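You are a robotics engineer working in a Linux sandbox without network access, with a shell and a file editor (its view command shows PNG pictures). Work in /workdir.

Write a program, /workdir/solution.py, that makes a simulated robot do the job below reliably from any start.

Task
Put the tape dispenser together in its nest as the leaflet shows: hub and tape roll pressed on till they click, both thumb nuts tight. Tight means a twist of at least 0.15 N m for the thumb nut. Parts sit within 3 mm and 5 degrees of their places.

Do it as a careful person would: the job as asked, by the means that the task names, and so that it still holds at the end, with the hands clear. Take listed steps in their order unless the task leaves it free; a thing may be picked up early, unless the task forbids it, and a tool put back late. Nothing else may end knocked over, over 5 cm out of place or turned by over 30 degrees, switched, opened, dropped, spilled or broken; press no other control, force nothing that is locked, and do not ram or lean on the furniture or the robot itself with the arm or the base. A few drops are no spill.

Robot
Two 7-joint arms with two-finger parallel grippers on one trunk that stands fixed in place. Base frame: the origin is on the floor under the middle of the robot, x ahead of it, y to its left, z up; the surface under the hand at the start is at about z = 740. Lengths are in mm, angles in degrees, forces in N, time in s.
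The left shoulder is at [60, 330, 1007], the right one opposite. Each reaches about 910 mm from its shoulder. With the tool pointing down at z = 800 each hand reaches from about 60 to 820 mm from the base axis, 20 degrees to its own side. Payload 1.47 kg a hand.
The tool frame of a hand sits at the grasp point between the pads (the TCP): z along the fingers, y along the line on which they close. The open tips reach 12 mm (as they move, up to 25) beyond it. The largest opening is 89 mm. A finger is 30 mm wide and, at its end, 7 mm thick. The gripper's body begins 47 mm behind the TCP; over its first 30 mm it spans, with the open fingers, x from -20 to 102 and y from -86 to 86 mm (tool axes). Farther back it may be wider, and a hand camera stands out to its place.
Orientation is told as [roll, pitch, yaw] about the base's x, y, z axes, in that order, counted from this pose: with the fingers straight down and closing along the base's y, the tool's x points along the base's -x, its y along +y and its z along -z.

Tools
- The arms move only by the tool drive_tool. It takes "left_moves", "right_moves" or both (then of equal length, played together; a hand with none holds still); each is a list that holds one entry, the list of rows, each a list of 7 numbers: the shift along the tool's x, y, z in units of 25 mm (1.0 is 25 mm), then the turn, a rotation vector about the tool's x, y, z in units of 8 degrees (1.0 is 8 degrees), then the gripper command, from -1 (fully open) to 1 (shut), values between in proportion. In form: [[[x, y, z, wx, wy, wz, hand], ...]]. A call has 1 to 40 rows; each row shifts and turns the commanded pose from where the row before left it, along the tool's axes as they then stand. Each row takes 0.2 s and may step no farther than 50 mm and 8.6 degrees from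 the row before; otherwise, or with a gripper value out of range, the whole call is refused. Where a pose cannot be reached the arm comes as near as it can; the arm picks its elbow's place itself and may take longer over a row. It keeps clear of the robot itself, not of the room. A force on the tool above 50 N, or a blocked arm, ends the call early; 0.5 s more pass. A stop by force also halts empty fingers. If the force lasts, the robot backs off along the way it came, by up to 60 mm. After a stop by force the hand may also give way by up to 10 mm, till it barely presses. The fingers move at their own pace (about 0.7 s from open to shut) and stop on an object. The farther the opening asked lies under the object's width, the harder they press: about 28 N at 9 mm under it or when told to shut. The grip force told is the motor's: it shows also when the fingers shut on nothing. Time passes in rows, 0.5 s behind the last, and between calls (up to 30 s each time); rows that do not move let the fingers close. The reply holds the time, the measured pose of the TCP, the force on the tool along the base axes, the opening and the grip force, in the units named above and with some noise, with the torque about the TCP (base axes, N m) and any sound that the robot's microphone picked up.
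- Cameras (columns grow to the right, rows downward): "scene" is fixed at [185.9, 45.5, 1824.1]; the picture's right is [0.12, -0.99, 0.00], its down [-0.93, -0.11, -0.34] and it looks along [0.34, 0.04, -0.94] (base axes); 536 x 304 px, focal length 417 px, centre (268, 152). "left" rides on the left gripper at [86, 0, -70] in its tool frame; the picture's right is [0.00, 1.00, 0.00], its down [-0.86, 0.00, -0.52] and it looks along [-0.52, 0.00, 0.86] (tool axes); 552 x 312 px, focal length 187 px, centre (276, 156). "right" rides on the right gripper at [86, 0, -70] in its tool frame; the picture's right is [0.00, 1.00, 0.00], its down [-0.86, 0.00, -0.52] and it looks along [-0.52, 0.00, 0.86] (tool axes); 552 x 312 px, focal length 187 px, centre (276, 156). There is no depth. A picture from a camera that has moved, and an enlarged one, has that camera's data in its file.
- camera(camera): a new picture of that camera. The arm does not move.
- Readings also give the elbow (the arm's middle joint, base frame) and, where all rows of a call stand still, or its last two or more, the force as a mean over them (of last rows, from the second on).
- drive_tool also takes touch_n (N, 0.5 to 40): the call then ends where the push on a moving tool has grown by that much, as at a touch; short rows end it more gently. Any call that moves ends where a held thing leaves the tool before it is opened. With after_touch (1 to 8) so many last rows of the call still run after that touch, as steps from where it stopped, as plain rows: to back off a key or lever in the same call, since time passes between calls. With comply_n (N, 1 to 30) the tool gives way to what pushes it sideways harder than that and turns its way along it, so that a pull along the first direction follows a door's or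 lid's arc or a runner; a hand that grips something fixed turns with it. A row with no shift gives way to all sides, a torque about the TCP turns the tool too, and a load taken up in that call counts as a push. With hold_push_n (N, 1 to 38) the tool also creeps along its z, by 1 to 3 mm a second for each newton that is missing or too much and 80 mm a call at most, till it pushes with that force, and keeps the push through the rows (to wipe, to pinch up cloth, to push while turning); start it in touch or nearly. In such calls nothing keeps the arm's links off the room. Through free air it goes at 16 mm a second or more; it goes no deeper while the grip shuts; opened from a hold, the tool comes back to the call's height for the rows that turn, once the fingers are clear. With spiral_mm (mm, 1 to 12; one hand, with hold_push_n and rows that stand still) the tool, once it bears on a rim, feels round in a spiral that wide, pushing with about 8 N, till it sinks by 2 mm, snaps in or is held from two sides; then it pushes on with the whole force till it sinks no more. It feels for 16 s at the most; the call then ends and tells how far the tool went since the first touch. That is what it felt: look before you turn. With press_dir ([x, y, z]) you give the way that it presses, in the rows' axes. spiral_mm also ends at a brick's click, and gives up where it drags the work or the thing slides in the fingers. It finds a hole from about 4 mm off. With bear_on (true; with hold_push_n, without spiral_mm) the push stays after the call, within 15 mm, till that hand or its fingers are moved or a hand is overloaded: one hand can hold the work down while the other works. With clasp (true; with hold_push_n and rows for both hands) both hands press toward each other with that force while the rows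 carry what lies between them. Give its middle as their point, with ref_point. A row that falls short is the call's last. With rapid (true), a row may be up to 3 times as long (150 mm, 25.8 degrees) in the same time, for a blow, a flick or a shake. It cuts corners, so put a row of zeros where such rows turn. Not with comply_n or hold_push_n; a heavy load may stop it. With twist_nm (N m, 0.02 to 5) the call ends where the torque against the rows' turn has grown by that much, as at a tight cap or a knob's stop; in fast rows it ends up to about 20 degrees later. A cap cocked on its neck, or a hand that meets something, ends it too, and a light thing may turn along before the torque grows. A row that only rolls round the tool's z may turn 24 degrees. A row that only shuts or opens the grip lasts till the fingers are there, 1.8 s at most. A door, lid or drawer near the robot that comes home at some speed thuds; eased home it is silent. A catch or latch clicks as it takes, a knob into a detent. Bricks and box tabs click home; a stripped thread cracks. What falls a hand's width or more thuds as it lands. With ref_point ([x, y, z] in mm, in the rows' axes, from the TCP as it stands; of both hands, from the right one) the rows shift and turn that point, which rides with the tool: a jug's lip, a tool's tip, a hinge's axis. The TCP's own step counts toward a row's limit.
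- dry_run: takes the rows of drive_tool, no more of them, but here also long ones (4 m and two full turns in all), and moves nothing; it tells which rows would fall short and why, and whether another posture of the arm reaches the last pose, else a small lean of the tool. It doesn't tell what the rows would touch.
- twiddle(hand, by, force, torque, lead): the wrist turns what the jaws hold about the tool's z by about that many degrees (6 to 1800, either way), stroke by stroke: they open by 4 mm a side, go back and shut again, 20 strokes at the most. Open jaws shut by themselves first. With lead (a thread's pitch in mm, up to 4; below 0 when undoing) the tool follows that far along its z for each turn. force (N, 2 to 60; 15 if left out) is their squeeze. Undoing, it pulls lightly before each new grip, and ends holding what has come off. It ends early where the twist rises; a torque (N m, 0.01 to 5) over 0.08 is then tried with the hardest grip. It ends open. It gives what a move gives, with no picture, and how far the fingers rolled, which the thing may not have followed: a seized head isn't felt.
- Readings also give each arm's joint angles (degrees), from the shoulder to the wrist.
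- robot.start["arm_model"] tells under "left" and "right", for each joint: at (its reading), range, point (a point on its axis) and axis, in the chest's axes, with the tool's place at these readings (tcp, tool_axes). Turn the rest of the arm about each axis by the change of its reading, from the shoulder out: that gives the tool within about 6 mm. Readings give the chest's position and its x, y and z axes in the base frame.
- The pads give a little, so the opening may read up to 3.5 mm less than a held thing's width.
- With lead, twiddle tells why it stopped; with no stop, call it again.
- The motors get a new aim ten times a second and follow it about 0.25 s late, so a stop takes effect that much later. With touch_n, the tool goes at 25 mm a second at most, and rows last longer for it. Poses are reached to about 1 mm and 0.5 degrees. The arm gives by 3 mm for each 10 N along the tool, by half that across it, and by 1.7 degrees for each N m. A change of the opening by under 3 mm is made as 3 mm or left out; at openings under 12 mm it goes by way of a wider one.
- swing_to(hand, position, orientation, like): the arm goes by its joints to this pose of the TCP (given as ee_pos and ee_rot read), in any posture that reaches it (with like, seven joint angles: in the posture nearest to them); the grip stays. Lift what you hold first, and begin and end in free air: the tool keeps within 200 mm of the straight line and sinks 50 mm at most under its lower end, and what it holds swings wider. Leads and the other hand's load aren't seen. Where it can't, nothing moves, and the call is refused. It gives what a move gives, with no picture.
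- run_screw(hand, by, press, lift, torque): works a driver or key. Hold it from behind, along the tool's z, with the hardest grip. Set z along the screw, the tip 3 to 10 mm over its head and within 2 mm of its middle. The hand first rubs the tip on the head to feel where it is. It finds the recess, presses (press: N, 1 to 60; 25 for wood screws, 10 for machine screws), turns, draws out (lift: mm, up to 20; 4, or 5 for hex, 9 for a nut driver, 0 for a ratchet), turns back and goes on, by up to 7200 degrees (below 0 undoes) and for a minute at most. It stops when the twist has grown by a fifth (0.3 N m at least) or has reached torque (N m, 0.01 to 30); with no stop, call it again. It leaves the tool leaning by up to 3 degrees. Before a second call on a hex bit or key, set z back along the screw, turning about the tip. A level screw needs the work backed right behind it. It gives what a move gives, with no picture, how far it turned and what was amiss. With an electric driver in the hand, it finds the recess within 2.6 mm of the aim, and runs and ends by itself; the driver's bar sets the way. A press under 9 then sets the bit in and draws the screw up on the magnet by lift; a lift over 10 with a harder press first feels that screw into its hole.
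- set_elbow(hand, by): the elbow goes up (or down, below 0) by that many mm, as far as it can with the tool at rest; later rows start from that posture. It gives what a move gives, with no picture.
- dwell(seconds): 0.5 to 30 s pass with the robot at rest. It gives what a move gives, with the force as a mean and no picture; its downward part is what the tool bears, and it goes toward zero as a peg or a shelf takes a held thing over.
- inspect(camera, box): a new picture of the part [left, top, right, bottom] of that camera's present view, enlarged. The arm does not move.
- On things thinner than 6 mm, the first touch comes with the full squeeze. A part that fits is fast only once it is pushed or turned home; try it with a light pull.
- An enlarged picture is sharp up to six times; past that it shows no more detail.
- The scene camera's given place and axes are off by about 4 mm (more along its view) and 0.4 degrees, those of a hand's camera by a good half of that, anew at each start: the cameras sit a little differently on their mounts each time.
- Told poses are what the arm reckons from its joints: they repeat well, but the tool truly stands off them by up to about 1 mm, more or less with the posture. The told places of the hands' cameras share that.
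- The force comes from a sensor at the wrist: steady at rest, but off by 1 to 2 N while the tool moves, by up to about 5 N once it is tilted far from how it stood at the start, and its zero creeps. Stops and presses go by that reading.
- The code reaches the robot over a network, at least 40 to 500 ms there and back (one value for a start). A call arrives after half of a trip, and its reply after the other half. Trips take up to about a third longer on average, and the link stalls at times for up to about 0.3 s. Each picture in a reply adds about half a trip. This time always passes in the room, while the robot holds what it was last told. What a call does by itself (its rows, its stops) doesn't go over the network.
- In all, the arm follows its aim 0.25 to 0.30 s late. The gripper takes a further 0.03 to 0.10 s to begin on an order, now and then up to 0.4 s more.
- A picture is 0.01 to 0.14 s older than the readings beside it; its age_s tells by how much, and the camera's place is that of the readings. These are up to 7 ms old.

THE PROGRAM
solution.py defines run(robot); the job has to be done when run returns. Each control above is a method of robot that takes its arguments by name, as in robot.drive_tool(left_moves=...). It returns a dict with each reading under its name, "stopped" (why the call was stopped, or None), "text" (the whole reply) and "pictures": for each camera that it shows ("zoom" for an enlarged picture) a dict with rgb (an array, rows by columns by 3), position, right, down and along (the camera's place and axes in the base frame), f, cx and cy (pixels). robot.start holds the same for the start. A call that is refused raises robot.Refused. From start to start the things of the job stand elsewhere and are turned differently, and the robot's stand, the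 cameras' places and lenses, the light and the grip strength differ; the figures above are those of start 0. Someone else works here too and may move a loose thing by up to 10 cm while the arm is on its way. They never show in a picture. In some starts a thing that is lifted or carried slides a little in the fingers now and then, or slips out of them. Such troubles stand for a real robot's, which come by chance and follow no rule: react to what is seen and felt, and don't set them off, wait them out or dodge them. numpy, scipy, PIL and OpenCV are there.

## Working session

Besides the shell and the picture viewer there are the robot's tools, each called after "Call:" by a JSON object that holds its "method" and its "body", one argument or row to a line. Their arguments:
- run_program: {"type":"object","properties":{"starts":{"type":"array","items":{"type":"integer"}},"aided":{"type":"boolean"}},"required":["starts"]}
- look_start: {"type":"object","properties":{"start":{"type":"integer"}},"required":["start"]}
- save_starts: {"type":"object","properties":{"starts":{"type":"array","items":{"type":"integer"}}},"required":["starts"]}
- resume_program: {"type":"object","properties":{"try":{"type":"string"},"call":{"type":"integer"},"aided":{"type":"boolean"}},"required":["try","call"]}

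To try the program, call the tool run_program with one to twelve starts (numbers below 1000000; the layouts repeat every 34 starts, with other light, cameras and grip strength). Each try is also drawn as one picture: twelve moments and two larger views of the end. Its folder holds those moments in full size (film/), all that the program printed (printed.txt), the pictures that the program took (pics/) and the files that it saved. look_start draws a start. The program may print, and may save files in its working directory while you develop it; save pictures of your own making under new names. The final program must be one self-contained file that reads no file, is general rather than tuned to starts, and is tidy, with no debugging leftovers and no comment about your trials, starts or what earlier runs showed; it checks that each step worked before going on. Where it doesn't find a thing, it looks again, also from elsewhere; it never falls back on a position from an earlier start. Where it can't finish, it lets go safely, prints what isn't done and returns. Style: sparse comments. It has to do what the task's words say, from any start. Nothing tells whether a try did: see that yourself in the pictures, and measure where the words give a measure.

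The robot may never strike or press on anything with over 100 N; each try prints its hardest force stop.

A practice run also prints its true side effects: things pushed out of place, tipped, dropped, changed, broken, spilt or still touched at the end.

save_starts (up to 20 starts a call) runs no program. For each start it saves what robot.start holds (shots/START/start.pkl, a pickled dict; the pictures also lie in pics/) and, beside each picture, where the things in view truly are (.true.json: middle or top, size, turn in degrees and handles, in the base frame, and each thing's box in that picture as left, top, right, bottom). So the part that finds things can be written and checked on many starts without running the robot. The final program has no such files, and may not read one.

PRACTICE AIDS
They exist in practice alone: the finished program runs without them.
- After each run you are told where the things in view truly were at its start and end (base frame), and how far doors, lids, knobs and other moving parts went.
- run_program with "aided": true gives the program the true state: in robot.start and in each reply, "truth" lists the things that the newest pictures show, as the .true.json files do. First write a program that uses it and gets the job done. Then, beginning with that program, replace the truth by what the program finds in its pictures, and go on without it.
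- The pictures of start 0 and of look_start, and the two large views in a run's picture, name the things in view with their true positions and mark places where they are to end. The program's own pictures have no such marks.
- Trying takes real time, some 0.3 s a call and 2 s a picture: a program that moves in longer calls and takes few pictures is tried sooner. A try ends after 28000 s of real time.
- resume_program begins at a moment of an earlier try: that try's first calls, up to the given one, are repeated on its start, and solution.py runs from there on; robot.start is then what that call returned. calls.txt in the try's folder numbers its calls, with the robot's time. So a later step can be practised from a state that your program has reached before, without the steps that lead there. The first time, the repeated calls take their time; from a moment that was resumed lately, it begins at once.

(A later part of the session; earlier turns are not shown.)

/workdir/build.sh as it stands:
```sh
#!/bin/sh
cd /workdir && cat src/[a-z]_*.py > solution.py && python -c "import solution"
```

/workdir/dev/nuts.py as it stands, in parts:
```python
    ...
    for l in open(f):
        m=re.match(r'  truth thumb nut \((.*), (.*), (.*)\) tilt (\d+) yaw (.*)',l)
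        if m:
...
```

View /workdir/runs/124_start215/film.png

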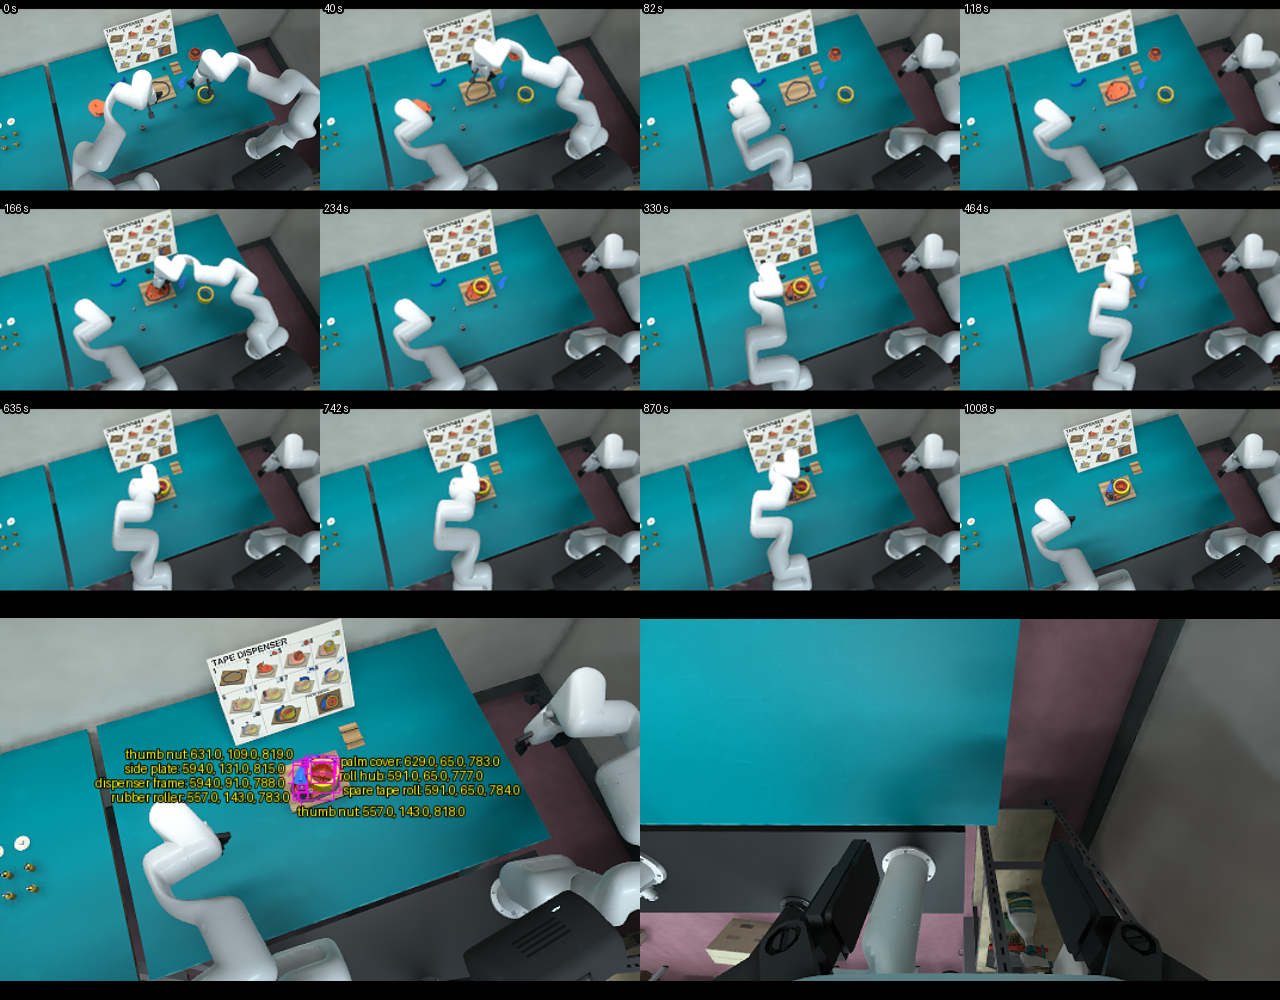

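Call:
{"method": "run_program", "body": {
  "starts": [217,218,219,220,221,222,223,224,225,226,227,228]
}}

```text
start 217: the program ran to its end; ended at 1146 s after 653 calls; force stops 0; side effects: none; picture: runs/125_start217/film.png
truly, at the start (base frame, mm): dispenser frame middle [525.0, 398.0, 776.0], turned 108.0 degrees; guide sleeve middle [735.0, 241.0, 765.0], turned 90.0 degrees; rubber roller middle [580.0, 254.0, 765.0], turned 180.0 degrees; palm cover middle [717.0, 134.0, 765.0], turned -123.0 degrees; side plate middle [443.0, 13.0, 746.0], turned 124.0 degrees; roll hub middle [556.0, -167.0, 759.0], turned 65.0 degrees; spare tape roll middle [577.0, -294.0, 764.0], turned -82.0 degrees; thumb nut middle [668.0, -311.0, 746.0], turned -23.0 degrees; thumb nut middle [455.0, -368.0, 746.0], turned -116.0 degrees; plate rest middle [710.0, -130.0, 747.0], turned -90.0 degrees
truly, at the end (base frame, mm): dispenser frame middle [593.0, 41.0, 788.0], turned -90.0 degrees; guide sleeve middle [545.0, 69.0, 783.0], turned 60.0 degrees; rubber roller middle [557.0, 92.0, 783.0], turned 89.0 degrees; palm cover middle [629.0, 15.0, 783.0], turned -88.0 degrees; side plate middle [594.0, 81.0, 815.0], turned -89.0 degrees; roll hub middle [590.0, 15.0, 777.0], turned 94.0 degrees; spare tape roll middle [590.0, 15.0, 784.0], turned -54.0 degrees; thumb nut middle [557.0, 93.0, 818.0], turned -44.0 degrees; thumb nut middle [631.0, 58.0, 819.0], turned -76.0 degrees
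The dispenser is assembled.

start 218: the program ran to its end; ended at 970 s after 672 calls; force stops 0; side effects: none; picture: runs/125_start218/film.png
truly, at the start (base frame, mm): dispenser frame middle [753.0, 405.0, 776.0], turned -21.0 degrees; guide sleeve middle [601.0, 371.0, 765.0], turned -95.0 degrees; rubber roller middle [677.0, 251.0, 765.0], turned -8.0 degrees; palm cover middle [793.0, 73.0, 765.0], turned -106.0 degrees; side plate middle [738.0, -297.0, 746.0], turned 164.0 degrees; roll hub middle [637.0, -135.0, 759.0], turned 148.0 degrees; spare tape roll middle [511.0, -271.0, 764.0], turned -108.0 degrees; thumb nut middle [523.0, 39.0, 746.0], turned -61.0 degrees; thumb nut middle [476.0, -78.0, 746.0], turned -119.0 degrees
truly, at the end (base frame, mm): dispenser frame middle [643.0, 92.0, 788.0], turned -90.0 degrees; guide sleeve middle [595.0, 120.0, 783.0], turned -124.0 degrees; rubber roller middle [607.0, 144.0, 783.0], turned -110.0 degrees; palm cover middle [679.0, 66.0, 783.0], turned -89.0 degrees; side plate middle [644.0, 132.0, 815.0], turned -90.0 degrees; roll hub middle [640.0, 66.0, 777.0], turned 178.0 degrees; spare tape roll middle [640.0, 66.0, 784.0], turned -77.0 degrees; thumb nut middle [607.0, 144.0, 818.0], turned -68.0 degrees; thumb nut middle [681.0, 109.0, 819.0], turned -119.0 degrees
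The dispenser is assembled.

start 219: the program ran to its end; ended at 981 s after 619 calls; force stops 0; side effects: none; picture: runs/125_start219/film.png
truly, at the start (base frame, mm): dispenser frame middle [639.0, 209.0, 776.0], turned -37.0 degrees; guide sleeve middle [735.0, -36.0, 765.0], turned 56.0 degrees; rubber roller middle [666.0, 396.0, 765.0], turned 73.0 degrees; palm cover middle [423.0, 108.0, 765.0], turned -92.0 degrees; side plate middle [717.0, -388.0, 746.0], turned -170.0 degrees; roll hub middle [575.0, -174.0, 759.0], turned 79.0 degrees; spare tape roll middle [517.0, -378.0, 764.0], turned 78.0 degrees; thumb nut middle [406.0, -46.0, 746.0], turned -172.0 degrees; thumb nut middle [812.0, -263.0, 746.0], turned 13.0 degrees
truly, at the end (base frame, mm): dispenser frame middle [593.0, 42.0, 788.0], turned -89.0 degrees; guide sleeve middle [545.0, 69.0, 783.0], turned 52.0 degrees; rubber roller middle [556.0, 94.0, 783.0], turned -32.0 degrees; palm cover middle [628.0, 16.0, 783.0], turned -90.0 degrees; side plate middle [594.0, 82.0, 815.0], turned -89.0 degrees; roll hub middle [590.0, 16.0, 777.0], turned 110.0 degrees; spare tape roll middle [590.0, 16.0, 784.0], turned 121.0 degrees; thumb nut middle [631.0, 59.0, 819.0], turned 176.0 degrees; thumb nut middle [557.0, 93.0, 818.0], turned 19.0 degrees
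The dispenser is assembled.

start 220: the program ran to its end; ended at 961 s after 641 calls; force stops 0; side effects: none; picture: runs/125_start220/film.png
truly, at the start (base frame, mm): dispenser frame middle [603.0, 302.0, 776.0], turned -51.0 degrees; guide sleeve middle [546.0, 448.0, 765.0], turned -95.0 degrees; rubber roller middle [794.0, 374.0, 765.0], turned -15.0 degrees; palm cover middle [796.0, 46.0, 765.0], turned -128.0 degrees; side plate middle [623.0, -241.0, 758.0], turned 150.0 degrees; roll hub middle [500.0, -35.0, 759.0], turned -156.0 degrees; spare tape roll middle [449.0, -210.0, 764.0], turned 49.0 degrees; thumb nut middle [685.0, -58.0, 746.0], turned -1.0 degrees; plate rest middle [760.0, -80.0, 747.0], turned -90.0 degrees
truly, at the end (base frame, mm): dispenser frame middle [643.0, 92.0, 788.0], turned -89.0 degrees; guide sleeve middle [595.0, 119.0, 783.0], turned -142.0 degrees; rubber roller middle [607.0, 143.0, 783.0], turned -134.0 degrees; palm cover middle [678.0, 66.0, 783.0], turned -89.0 degrees; side plate middle [644.0, 132.0, 815.0], turned -89.0 degrees; roll hub middle [640.0, 66.0, 777.0], turned -141.0 degrees; spare tape roll middle [640.0, 66.0, 784.0], turned 63.0 degrees; thumb nut middle [681.0, 109.0, 819.0], turned 126.0 degrees; thumb nut middle [607.0, 143.0, 818.0], turned -3.0 degrees
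The dispenser is assembled.

start 221: the program ran to its end; ended at 911 s after 640 calls; force stops 0; side effects: none; picture: runs/125_start221/film.png
truly, at the start (base frame, mm): dispenser frame middle [441.0, 331.0, 776.0], turned -157.0 degrees; guide sleeve middle [742.0, 166.0, 765.0], turned 47.0 degrees; rubber roller middle [501.0, 204.0, 765.0], turned 177.0 degrees; palm cover middle [652.0, 320.0, 765.0], turned 103.0 degrees; side plate middle [714.0, -104.0, 760.0], turned 143.0 degrees; roll hub middle [346.0, -35.0, 759.0], turned 170.0 degrees; spare tape roll middle [589.0, -402.0, 764.0], turned 121.0 degrees; thumb nut middle [618.0, -140.0, 746.0], turned -159.0 degrees; thumb nut middle [647.0, -254.0, 746.0], turned 59.0 degrees; plate rest middle [710.0, -130.0, 747.0], turned -90.0 degrees; dispenser leaflet middle [901.0, -59.0, 873.0], turned -90.0 degrees
truly, at the end (base frame, mm): dispenser frame middle [593.0, 41.0, 788.0], turned -90.0 degrees; guide sleeve middle [545.0, 68.0, 783.0], turned 30.0 degrees; rubber roller middle [557.0, 93.0, 783.0], turned 86.0 degrees; palm cover middle [629.0, 15.0, 783.0], turned -89.0 degrees; side plate middle [594.0, 80.0, 815.0], turned -90.0 degrees; roll hub middle [590.0, 15.0, 777.0], turned 170.0 degrees; spare tape roll middle [590.0, 15.0, 784.0], turned 166.0 degrees; thumb nut middle [631.0, 58.0, 819.0], turned -163.0 degrees; thumb nut middle [557.0, 93.0, 818.0], turned 38.0 degrees
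The dispenser is assembled.

start 222: the program ran to its end; ended at 1191 s after 654 calls; force stops 0; side effects: none; picture: runs/125_start222/film.png
truly, at the start (base frame, mm): dispenser frame middle [434.0, 308.0, 776.0], turned 0.0 degrees; guide sleeve middle [430.0, 104.0, 765.0], turned -166.0 degrees; rubber roller middle [654.0, 331.0, 765.0], turned 119.0 degrees; palm cover middle [727.0, 49.0, 765.0], turned -18.0 degrees; side plate middle [513.0, -22.0, 753.0], turned -81.0 degrees; roll hub middle [624.0, -348.0, 759.0], turned 53.0 degrees; spare tape roll middle [557.0, -170.0, 764.0], turned -62.0 degrees; thumb nut middle [515.0, -343.0, 746.0], turned 88.0 degrees; thumb nut middle [431.0, -10.0, 746.0], turned 119.0 degrees; plate rest middle [710.0, -80.0, 747.0], turned -90.0 degrees
truly, at the end (base frame, mm): dispenser frame middle [594.0, 91.0, 788.0], turned -90.0 degrees; guide sleeve middle [545.0, 118.0, 783.0], turned -166.0 degrees; rubber roller middle [557.0, 143.0, 783.0], turned 15.0 degrees; palm cover middle [628.0, 65.0, 783.0], turned -90.0 degrees; side plate middle [594.0, 131.0, 815.0], turned -90.0 degrees; roll hub middle [591.0, 65.0, 777.0], turned 99.0 degrees; spare tape roll middle [591.0, 65.0, 784.0], turned -48.0 degrees; thumb nut middle [557.0, 143.0, 818.0], turned 70.0 degrees; thumb nut middle [631.0, 108.0, 819.0], turned 110.0 degrees
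The dispenser is assembled.

start 223: the program ran to its end; ended at 962 s after 636 calls; force stops 0; side effects: none; picture: runs/125_start223/film.png
truly, at the start (base frame, mm): dispenser frame middle [405.0, 265.0, 776.0], turned 146.0 degrees; guide sleeve middle [749.0, 14.0, 765.0], turned -6.0 degrees; rubber roller middle [726.0, 87.0, 765.0], turned 149.0 degrees; palm cover middle [416.0, -165.0, 765.0], turned -83.0 degrees; side plate middle [833.0, -421.0, 746.0], turned 89.0 degrees; roll hub middle [564.0, -162.0, 759.0], turned -123.0 degrees; spare tape roll middle [449.0, -310.0, 764.0], turned -172.0 degrees; thumb nut middle [662.0, -327.0, 746.0], turned 21.0 degrees; thumb nut middle [540.0, -258.0, 746.0], turned 54.0 degrees
truly, at the end (base frame, mm): dispenser frame middle [593.0, -9.0, 788.0], turned -90.0 degrees; guide sleeve middle [545.0, 18.0, 783.0], turned 99.0 degrees; rubber roller middle [557.0, 43.0, 783.0], turned 45.0 degrees; palm cover middle [629.0, -35.0, 783.0], turned -89.0 degrees; side plate middle [594.0, 31.0, 815.0], turned -89.0 degrees; roll hub middle [590.0, -35.0, 777.0], turned -122.0 degrees; spare tape roll middle [590.0, -35.0, 784.0], turned -142.0 degrees; thumb nut middle [557.0, 42.0, 818.0], turned 12.0 degrees; thumb nut middle [631.0, 8.0, 819.0], turned 55.0 degrees
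The dispenser is assembled.

start 224: the program ran to its end; ended at 959 s after 652 calls; force stops 0; side effects: none; picture: runs/125_start224/film.png
truly, at the start (base frame, mm): dispenser frame middle [446.0, 175.0, 776.0], turned 156.0 degrees; guide sleeve middle [670.0, 123.0, 765.0], turned -19.0 degrees; rubber roller middle [465.0, -53.0, 765.0], turned 135.0 degrees; palm cover middle [631.0, 175.0, 765.0], turned 178.0 degrees; side plate middle [627.0, -341.0, 746.0], turned -38.0 degrees; roll hub middle [427.0, -195.0, 759.0], turned 70.0 degrees; spare tape roll middle [424.0, -354.0, 764.0], turned 170.0 degrees; thumb nut middle [577.0, -218.0, 746.0], turned -112.0 degrees; thumb nut middle [639.0, -490.0, 746.0], turned -96.0 degrees; dispenser leaflet middle [886.0, -11.0, 873.0], turned -91.0 degrees
truly, at the end (base frame, mm): dispenser frame middle [593.0, -59.0, 788.0], turned -90.0 degrees; guide sleeve middle [545.0, -32.0, 783.0], turned -30.0 degrees; rubber roller middle [557.0, -7.0, 783.0], turned 179.0 degrees; palm cover middle [628.0, -85.0, 783.0], turned -90.0 degrees; side plate middle [594.0, -20.0, 815.0], turned -90.0 degrees; roll hub middle [590.0, -85.0, 777.0], turned 70.0 degrees; spare tape roll middle [590.0, -85.0, 784.0], turned -160.0 degrees; thumb nut middle [557.0, -7.0, 818.0], turned -127.0 degrees; thumb nut middle [631.0, -42.0, 819.0], turned -139.0 degrees
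The dispenser is assembled.

start 225: the program ran to its end; ended at 1224 s after 750 calls; force stops 0; side effects: none; picture: runs/125_start225/film.png
truly, at the start (base frame, mm): dispenser frame middle [478.0, 211.0, 776.0], turned 16.0 degrees; guide sleeve middle [766.0, 105.0, 765.0], turned 78.0 degrees; rubber roller middle [675.0, 88.0, 765.0], turned -35.0 degrees; palm cover middle [658.0, 184.0, 765.0], turned 118.0 degrees; side plate middle [710.0, -370.0, 746.0], turned -5.0 degrees; roll hub middle [482.0, -227.0, 759.0], turned 176.0 degrees; spare tape roll middle [430.0, -405.0, 764.0], turned -175.0 degrees; thumb nut middle [474.0, -127.0, 746.0], turned 75.0 degrees; thumb nut middle [772.0, -22.0, 746.0], turned 1.0 degrees; lamp driver middle [540.0, 820.0, 762.0], turned -95.0 degrees; lamp driver middle [605.0, 820.0, 762.0], turned -45.0 degrees; lamp driver middle [540.0, 885.0, 762.0], turned -120.0 degrees; lamp driver middle [605.0, 885.0, 762.0], turned -70.0 degrees; led plate middle [697.0, 841.0, 746.0], turned -104.0 degrees; diffuser dome middle [510.0, 972.0, 759.0], turned -90.0 degrees; diffuser dome middle [598.0, 972.0, 759.0], turned -90.0 degrees
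truly, at the end (base frame, mm): dispenser frame middle [594.0, -58.0, 788.0], turned -90.0 degrees; guide sleeve middle [545.0, -30.0, 783.0], turned 121.0 degrees; rubber roller middle [557.0, -6.0, 783.0], turned -125.0 degrees; palm cover middle [629.0, -84.0, 783.0], turned -89.0 degrees; side plate middle [594.0, -18.0, 815.0], turned -89.0 degrees; roll hub middle [591.0, -84.0, 777.0], turned 176.0 degrees; spare tape roll middle [591.0, -84.0, 784.0], turned -158.0 degrees; thumb nut middle [557.0, -7.0, 818.0], turned 96.0 degrees; thumb nut middle [631.0, -41.0, 819.0], turned -16.0 degrees
The dispenser is assembled.

start 226: the program ran to its end; ended at 922 s after 639 calls; force stops 0; side effects: none; picture: runs/125_start226/film.png
truly, at the start (base frame, mm): dispenser frame middle [564.0, 392.0, 776.0], turned -84.0 degrees; guide sleeve middle [513.0, 33.0, 765.0], turned 158.0 degrees; rubber roller middle [813.0, 74.0, 765.0], turned -66.0 degrees; palm cover middle [774.0, 273.0, 765.0], turned 134.0 degrees; side plate middle [709.0, -319.0, 746.0], turned -112.0 degrees; roll hub middle [620.0, -98.0, 759.0], turned 175.0 degrees; spare tape roll middle [476.0, -142.0, 764.0], turned -137.0 degrees; thumb nut middle [825.0, -156.0, 746.0], turned 99.0 degrees; thumb nut middle [677.0, -227.0, 746.0], turned 92.0 degrees
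truly, at the end (base frame, mm): dispenser frame middle [644.0, 91.0, 788.0], turned -90.0 degrees; guide sleeve middle [595.0, 119.0, 783.0], turned 159.0 degrees; rubber roller middle [607.0, 143.0, 783.0], turned 159.0 degrees; palm cover middle [678.0, 65.0, 783.0], turned -90.0 degrees; side plate middle [644.0, 131.0, 815.0], turned -90.0 degrees; roll hub middle [641.0, 65.0, 777.0], turned -170.0 degrees; spare tape roll middle [641.0, 65.0, 784.0], turned -119.0 degrees; thumb nut middle [607.0, 143.0, 818.0], turned 69.0 degrees; thumb nut middle [681.0, 108.0, 819.0], turned 80.0 degrees
The dispenser is assembled.

start 227: the program ran to its end; ended at 1035 s after 598 calls; force stops 0; side effects: none; picture: runs/125_start227/film.png
truly, at the start (base frame, mm): dispenser frame middle [520.0, 312.0, 776.0], turned 14.0 degrees; guide sleeve middle [668.0, -18.0, 765.0], turned 153.0 degrees; rubber roller middle [648.0, 351.0, 765.0], turned 93.0 degrees; palm cover middle [793.0, 94.0, 765.0], turned 109.0 degrees; side plate middle [637.0, 112.0, 758.0], turned -150.0 degrees; roll hub middle [831.0, -237.0, 759.0], turned -143.0 degrees; spare tape roll middle [448.0, -136.0, 764.0], turned -132.0 degrees; thumb nut middle [619.0, -73.0, 746.0], turned -31.0 degrees; thumb nut middle [441.0, -301.0, 746.0], turned 50.0 degrees; plate rest middle [760.0, -80.0, 747.0], turned -90.0 degrees
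truly, at the end (base frame, mm): dispenser frame middle [643.0, 91.0, 788.0], turned -90.0 degrees; guide sleeve middle [595.0, 119.0, 783.0], turned 166.0 degrees; rubber roller middle [547.0, 371.0, 754.0], turned 36.0 degrees; palm cover middle [793.0, 94.0, 765.0], turned 109.0 degrees; side plate middle [459.0, -1.0, 746.0], turned 0.0 degrees; roll hub middle [639.0, 65.0, 777.0], turned -98.0 degrees; spare tape roll middle [639.0, 65.0, 784.0], turned -101.0 degrees; thumb nut middle [619.0, -73.0, 746.0], turned -31.0 degrees; thumb nut middle [441.0, -301.0, 746.0], turned 50.0 degrees
Stopped: the right arm was stopped: stopped in row 2 (right hand): the arm was blocked (forearm on something outside); the commanded pose is now the measured one.
The right arm is not parked: the right arm was stopped: stopped in row 2 (right hand): the arm was blocked (forearm on something outside); the commanded pose is now the measured one.
Not done: rubber roller, palm cover, side plate, thumb nut, thumb nut.

start 228: the program ran to its end; ended at 964 s after 640 calls; force stops 0; side effects: none; picture: runs/125_start228/film.png
truly, at the start (base frame, mm): dispenser frame middle [620.0, 277.0, 776.0], turned -95.0 degrees; guide sleeve middle [557.0, 83.0, 765.0], turned 2.0 degrees; rubber roller middle [519.0, 316.0, 765.0], turned 52.0 degrees; palm cover middle [768.0, 88.0, 765.0], turned 150.0 degrees; side plate middle [626.0, -90.0, 746.0], turned 120.0 degrees; roll hub middle [833.0, -240.0, 759.0], turned -111.0 degrees; spare tape roll middle [699.0, -345.0, 764.0], turned -180.0 degrees; thumb nut middle [517.0, -91.0, 746.0], turned -166.0 degrees; thumb nut middle [725.0, -211.0, 746.0], turned -83.0 degrees
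truly, at the end (base frame, mm): dispenser frame middle [643.0, 91.0, 788.0], turned -90.0 degrees; guide sleeve middle [595.0, 118.0, 783.0], turned -14.0 degrees; rubber roller middle [607.0, 143.0, 783.0], turned -52.0 degrees; palm cover middle [678.0, 65.0, 783.0], turned -89.0 degrees; side plate middle [644.0, 131.0, 815.0], turned -89.0 degrees; roll hub middle [640.0, 65.0, 777.0], turned -65.0 degrees; spare tape roll middle [640.0, 65.0, 784.0], turned -150.0 degrees; thumb nut middle [681.0, 108.0, 819.0], turned 179.0 degrees; thumb nut middle [607.0, 143.0, 818.0], turned -102.0 degrees
The dispenser is assembled.
```

```bash
cd /workdir; mkdir -p /tmp/src_125; cp src/* /tmp/src_125/; cp solution.py /tmp/solution_125.py; for n in 091 086 101; do echo == $n; grep "truth thumb nut" runs/${n}_*/log.txt | sed -E 's/  truth thumb nut //; s/\.0//g' | tr '\n' ';' | cut -c1-900; echo; done
```

```text
== 091
(748, -318, 746) tilt 0 yaw 178;(598, -257, 746) tilt 0 yaw -106;(747, -318, 759) tilt 0 yaw 178;(631, 57, 846) tilt 0 yaw -153;(631, 57, 847) tilt 0 yaw -152;(632, 58, 842) tilt 1 yaw -152;(631, 58, 840) tilt 1 yaw -152;(631, 58, 837) tilt 1 yaw -152;(631, 58, 834) tilt 1 yaw -152;(631, 58, 825) tilt 0 yaw -152;(631, 59, 824) tilt 0 yaw 68;(632, 58, 824) tilt 0 yaw 68;(632, 58, 824) tilt 0 yaw -73;(632, 57, 824) tilt 0 yaw -73;(631, 58, 824) tilt 0 yaw -73;(631, 58, 824) tilt 0 yaw 147;(632, 58, 824) tilt 0 yaw 147;(631, 57, 823) tilt 0 yaw 7;(631, 58, 823) tilt 0 yaw -133;(631, 59, 823) tilt 0 yaw -133;(632, 58, 823) tilt 0 yaw -133;(631, 57, 822) tilt 0 yaw 87;(631, 58, 822) tilt 0 yaw -53;(631, 58, 822) tilt 0 yaw 167;(631, 57, 822) tilt 0 yaw 167;(631, 57, 821) tilt 0 yaw 27;(631, 58, 821) tilt 0 yaw -114;(631, 58, 821) tilt 0 yaw -113;(631, 57, 820)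 tilt 0 yaw 107;(631, 57, 821) ti

== 086
(748, -318, 746) tilt 0 yaw 178;(632, 58, 819) tilt 0 yaw 108;(632, 58, 820) tilt 0 yaw -162;(632, 58, 819) tilt 0 yaw 78;(632, 58, 819) tilt 0 yaw 79;(632, 58, 819) tilt 0 yaw 49;(631, 58, 819) tilt 0 yaw 49;(632, 58, 819) tilt 0 yaw 19;(632, 58, 819) tilt 0 yaw -11;(632, 58, 819) tilt 0 yaw -41;(632, 58, 819) tilt 0 yaw -71;(632, 58, 819) tilt 0 yaw -101;(632, 58, 819) tilt 0 yaw -131;(631, 58, 819) tilt 0 yaw -161;(632, 58, 819) tilt 0 yaw -161;(631, 57, 818) tilt 0 yaw 172;

== 101
(748, -318, 746) tilt 0 yaw 178;(598, -257, 746) tilt 0 yaw -106;(598, -257, 758) tilt 0 yaw -106;(557, 93, 845) tilt 1 yaw -121;(557, 93, 842) tilt 1 yaw -121;(557, 94, 839) tilt 0 yaw -121;(557, 94, 836) tilt 0 yaw -121;(557, 94, 833) tilt 0 yaw -121;(557, 94, 824) tilt 0 yaw -121;(557, 93, 824) tilt 0 yaw -121;(557, 93, 824) tilt 0 yaw -179;(557, 93, 824) tilt 0 yaw 123;(557, 93, 824) tilt 0 yaw 65;(557, 93, 824) tilt 0 yaw 7;(557, 93, 824) tilt 0 yaw -51;(557, 93, 823) tilt 0 yaw -109;(557, 93, 823) tilt 0 yaw -168;(557, 93, 823) tilt 0 yaw -167;(557, 93, 823) tilt 0 yaw 135;(557, 93, 823) tilt 0 yaw 77;(557, 93, 823) tilt 0 yaw 18;(558, 93, 823) tilt 0 yaw 18;(557, 93, 823) tilt 0 yaw -40;(558, 93, 822) tilt 0 yaw -98;(558, 93, 822) tilt 0 yaw -156;(558, 93, 822) tilt 0 yaw 145;(558, 93, 822) tilt 0 yaw 146;(558, 93, 822) tilt 0 yaw 88;(557, 93, 822) tilt 0 yaw 30;(557, 93, 822) til
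```

View /workdir/runs/125_start227/film.png

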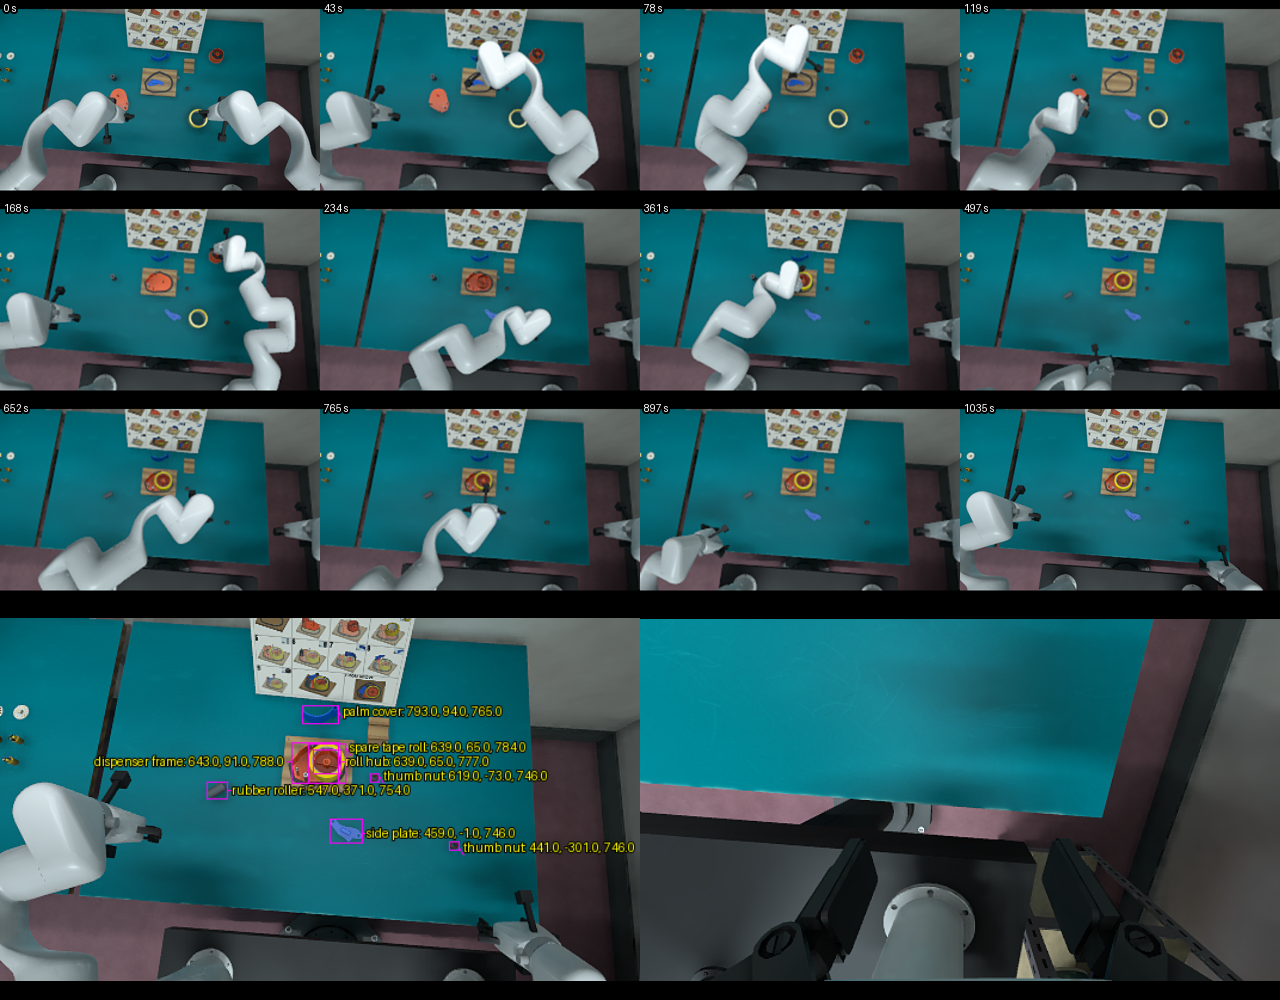

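```bash
cd /workdir; ls runs/125_start227; awk 'NR>225{printf "%s:%s:%s ", $1,$2,substr($4,1,3)}' runs/125_start227/calls.txt | cut -c1-5200; grep "truth thumb nut" runs/091_*/log.txt | tail -8; ./build.sh
```

```text
calls.txt
film
film.png
pics
printed.txt
solution.py
226:369.4:dri 227:369.6:ins 228:371.2:dri 229:371.5:ins 230:371.8:cam 231:373.9:dri 232:375.1:dri 233:376.2:dri 234:377.4:dri 235:380.1:dri 236:381.4:dri 237:383.2:dri 238:386.4:dri 239:387.9:dri 240:390.9:dri 241:391.1:ins 242:393.7:dri 243:393.9:ins 244:395.8:dri 245:396.0:ins 246:398.1:dri 247:398.3:ins 248:401.6:dri 249:401.8:ins 250:405.1:dri 251:405.3:ins 252:408.9:dri 253:409.1:ins 254:413.1:dri 255:413.3:ins 256:417.5:dri 257:417.8:ins 258:420.1:dri 259:420.2:ins 260:423.6:dri 261:423.8:ins 262:428.2:dri 263:428.4:ins 264:431.6:dri 265:431.9:ins 266:435.3:dri 267:436.8:swi 268:437.0:ins 269:440.8:dri 270:442.4:swi 271:442.6:ins 272:447.4:dri 273:447.6:ins 274:451.1:dri 275:451.3:ins 276:454.0:dri 277:455.8:swi 278:456.0:ins 279:460.2:dri 280:461.9:swi 281:462.1:ins 282:466.2:dri 283:466.4:ins 284:468.3:dri 285:468.5:ins 286:472.2:dri 287:474.2:swi 288:474.5:ins 289:479.9:dri 290:481.9:swi 291:482.1:ins 292:484.0:dri 293:484.3:ins 294:487.8:dri 295:490.1:swi 296:490.3:ins 297:494.8:dri 298:495.1:ins 299:497.0:dri 300:497.2:ins 301:499.1:dri 302:499.3:ins 303:503.1:dri 304:504.8:swi 305:505.1:ins 306:507.6:dri 307:507.8:ins 308:511.2:dri 309:511.4:ins 310:516.2:dri 311:517.9:swi 312:518.1:ins 313:520.0:dri 314:520.2:ins 315:523.9:dri 316:526.1:swi 317:526.3:ins 318:530.6:dri 319:532.8:swi 320:533.0:ins 321:534.9:dri 322:535.1:ins 323:538.7:dri 324:541.0:swi 325:541.2:ins 326:544.6:dri 327:546.6:swi 328:546.9:ins 329:548.7:dri 330:548.9:ins 331:551.6:dri 332:553.1:swi 333:553.3:ins 334:557.1:dri 335:557.3:ins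 336:560.5:dri 337:562.1:swi 338:562.3:ins 339:565.0:dri 340:565.2:ins 341:568.9:dri 342:569.1:ins 343:571.5:dri 344:571.7:ins 345:576.1:dri 346:576.4:ins 347:578.2:dri 348:579.7:swi 349:579.9:ins 350:583.4:dri 351:585.7:swi 352:586.0:ins 353:589.0:dri 354:594.5:dri 355:594.7:ins 356:596.6:dri 357:596.8:ins 358:598.9:dri 359:599.1:ins 360:603.3:dri 361:607.0:dri 362:608.9:swi 363:609.1:ins 364:611.4:dri 365:611.6:ins 366:615.7:dri 367:616.0:ins 368:620.2:dri 369:621.7:swi 370:621.9:ins 371:623.7:dri 372:624.0:ins 373:627.6:dri 374:630.0:swi 375:630.2:ins 376:635.5:dri 377:637.6:swi 378:637.9:ins 379:639.7:dri 380:640.0:ins 381:641.8:dri 382:642.0:ins 383:646.2:dri 384:646.4:ins 385:651.8:dri 386:653.5:swi 387:653.7:ins 388:657.9:dri 389:658.1:ins 390:660.0:dri 391:660.2:ins 392:662.1:dri 393:662.4:ins 394:665.8:dri 395:667.8:swi 396:670.7:dri 397:670.9:ins 398:674.5:dri 399:678.5:dri 400:678.7:ins 401:683.2:dri 402:685.9:dri 403:687.5:swi 404:687.8:ins 405:691.1:dri 406:691.3:ins 407:694.8:dri 408:695.0:ins 409:700.5:dri 410:702.2:swi 411:702.4:ins 412:706.6:dri 413:708.8:swi 414:709.0:ins 415:712.0:dri 416:714.5:dri 417:717.1:swi 418:719.6:dri 419:719.8:ins 420:722.5:dri 421:722.7:ins 422:724.5:dri 423:724.8:ins 424:726.9:dri 425:727.1:ins 426:730.4:dri 427:730.6:ins 428:733.7:dri 429:733.9:ins 430:737.4:dri 431:737.6:ins 432:741.4:dri 433:743.0:swi 434:743.2:ins 435:747.5:dri 436:747.7:ins 437:750.0:dri 438:750.2:ins 439:753.5:dri 440:753.8:ins 441:758.0:dri 442:758.2:ins 443:761.5:dri 444:761.7:ins 445:765.1:dri 446:765.4:ins 447:769.1:dri 448:769.3:ins 449:774.0:dri 450:774.3:ins 451:777.7:dri 452:778.0:ins 453:780.7:dri 454:782.3:swi 455:782.6:ins 456:786.6:dri 457:788.3:swi 458:788.5:ins 459:793.4:dri 460:793.6:ins 461:795.5:dri 462:795.7:ins 463:799.1:dri 464:801.4:swi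 465:801.6:ins 466:806.5:dri 467:808.4:swi 468:808.6:ins 469:811.2:dri 470:811.4:ins 471:814.7:dri 472:814.9:ins 473:819.2:dri 474:821.0:swi 475:821.2:ins 476:823.1:dri 477:823.3:ins 478:827.0:dri 479:829.2:swi 480:829.4:ins 481:832.8:dri 482:834.8:swi 483:835.0:ins 484:836.9:dri 485:837.1:ins 486:839.8:dri 487:841.4:swi 488:841.6:ins 489:845.2:dri 490:846.7:swi 491:846.9:ins 492:850.1:dri 493:850.3:ins 494:853.0:dri 495:853.2:ins 496:856.9:dri 497:857.1:ins 498:859.6:dri 499:859.8:ins 500:864.5:dri 501:867.6:dri 502:869.3:swi 503:869.5:ins 504:871.4:dri 505:871.6:ins 506:874.5:dri 507:876.0:swi 508:876.2:ins 509:878.2:dri 510:878.5:ins 511:880.3:dri 512:880.5:ins 513:882.4:dri 514:882.6:ins 515:887.0:dri 516:889.9:dri 517:891.4:swi 518:891.6:ins 519:893.5:dri 520:893.7:ins 521:897.2:dri 522:899.5:swi 523:899.8:ins 524:904.1:dri 525:906.0:swi 526:906.2:ins 527:908.5:dri 528:908.7:ins 529:912.8:dri 530:913.0:ins 531:917.1:dri 532:918.6:swi 533:918.8:ins 534:920.7:dri 535:920.9:ins 536:923.2:dri 537:923.4:ins 538:925.5:dri 539:925.8:ins 540:927.6:dri 541:927.9:ins 542:929.7:dri 543:929.9:ins 544:934.0:dri 545:935.5:swi 546:935.8:ins 547:941.2:dri 548:941.5:ins 549:946.4:dri 550:950.2:dri 551:950.4:ins 552:954.2:dri 553:956.4:swi 554:956.5:ins 555:960.2:dri 556:962.5:swi 557:962.7:ins 558:966.7:dri 559:969.5:dri 560:971.1:swi 561:971.4:ins 562:973.2:dri 563:973.4:ins 564:975.3:dri 565:975.5:ins 566:978.8:dri 567:981.0:swi 568:984.1:dri 569:985.8:swi 570:986.0:ins 571:989.6:dri 572:993.7:dri 573:994.0:ins 574:998.4:dri 575:1001.2:dri 576:1001.4:ins 577:1004.6:dri 578:1004.9:ins 579:1008.4:dri 580:1008.6:ins 581:1014.1:dri 582:1014.3:ins 583:1016.2:dri 584:1017.8:swi 585:1018.0:ins 586:1019.9:dri 587:1020.1:ins 588:1021.9:dri 589:1022.1:ins 590:1024.2:dri 591:1024.4:ins 592:1027.3:dri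 593:1028.4:dri 594:1029.4:dri 595:1030.3:dri
  truth thumb nut (632.0, 58.0, 819.0) tilt 0 yaw 18.0
  truth thumb nut (631.0, 57.0, 819.0) tilt 0 yaw -102.0
  truth thumb nut (631.0, 57.0, 819.0) tilt 0 yaw -112.0
  truth thumb nut (631.0, 57.0, 819.0) tilt 0 yaw -122.0
  truth thumb nut (631.0, 57.0, 819.0) tilt 0 yaw -132.0
  truth thumb nut (631.0, 57.0, 819.0) tilt 0 yaw -142.0
  truth thumb nut (631.0, 57.0, 819.0) tilt 0 yaw -152.0
  truth thumb nut (631.0, 57.0, 819.0) tilt 0 yaw -153.0
```

Call:
{"method": "run_program", "body": {
  "starts": [227]
}}

```text
start 227: the program ran to its end; ended at 1251 s after 775 calls; force stops 0; side effects: none; picture: runs/126_start227/film.png
truly, at the start (base frame, mm): dispenser frame middle [520.0, 312.0, 776.0], turned 14.0 degrees; guide sleeve middle [668.0, -18.0, 765.0], turned 153.0 degrees; rubber roller middle [648.0, 351.0, 765.0], turned 93.0 degrees; palm cover middle [793.0, 94.0, 765.0], turned 109.0 degrees; side plate middle [637.0, 112.0, 758.0], turned -150.0 degrees; roll hub middle [831.0, -237.0, 759.0], turned -143.0 degrees; spare tape roll middle [448.0, -136.0, 764.0], turned -132.0 degrees; thumb nut middle [619.0, -73.0, 746.0], turned -31.0 degrees; thumb nut middle [441.0, -301.0, 746.0], turned 50.0 degrees; plate rest middle [760.0, -80.0, 747.0], turned -90.0 degrees
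truly, at the end (base frame, mm): dispenser frame middle [643.0, 92.0, 788.0], turned -90.0 degrees; rubber roller middle [607.0, 144.0, 783.0], turned -11.0 degrees; palm cover middle [679.0, 65.0, 783.0], turned -88.0 degrees; side plate middle [607.0, 112.0, 775.0], turned 47.0 degrees; roll hub middle [639.0, 66.0, 777.0], turned -98.0 degrees; spare tape roll middle [639.0, 66.0, 784.0], turned -101.0 degrees; thumb nut middle [619.0, -73.0, 746.0], turned -31.0 degrees; thumb nut middle [441.0, -301.0, 746.0], turned 50.0 degrees
Stopped: the side plate was not found.
Not done: side plate, thumb nut, thumb nut.
```

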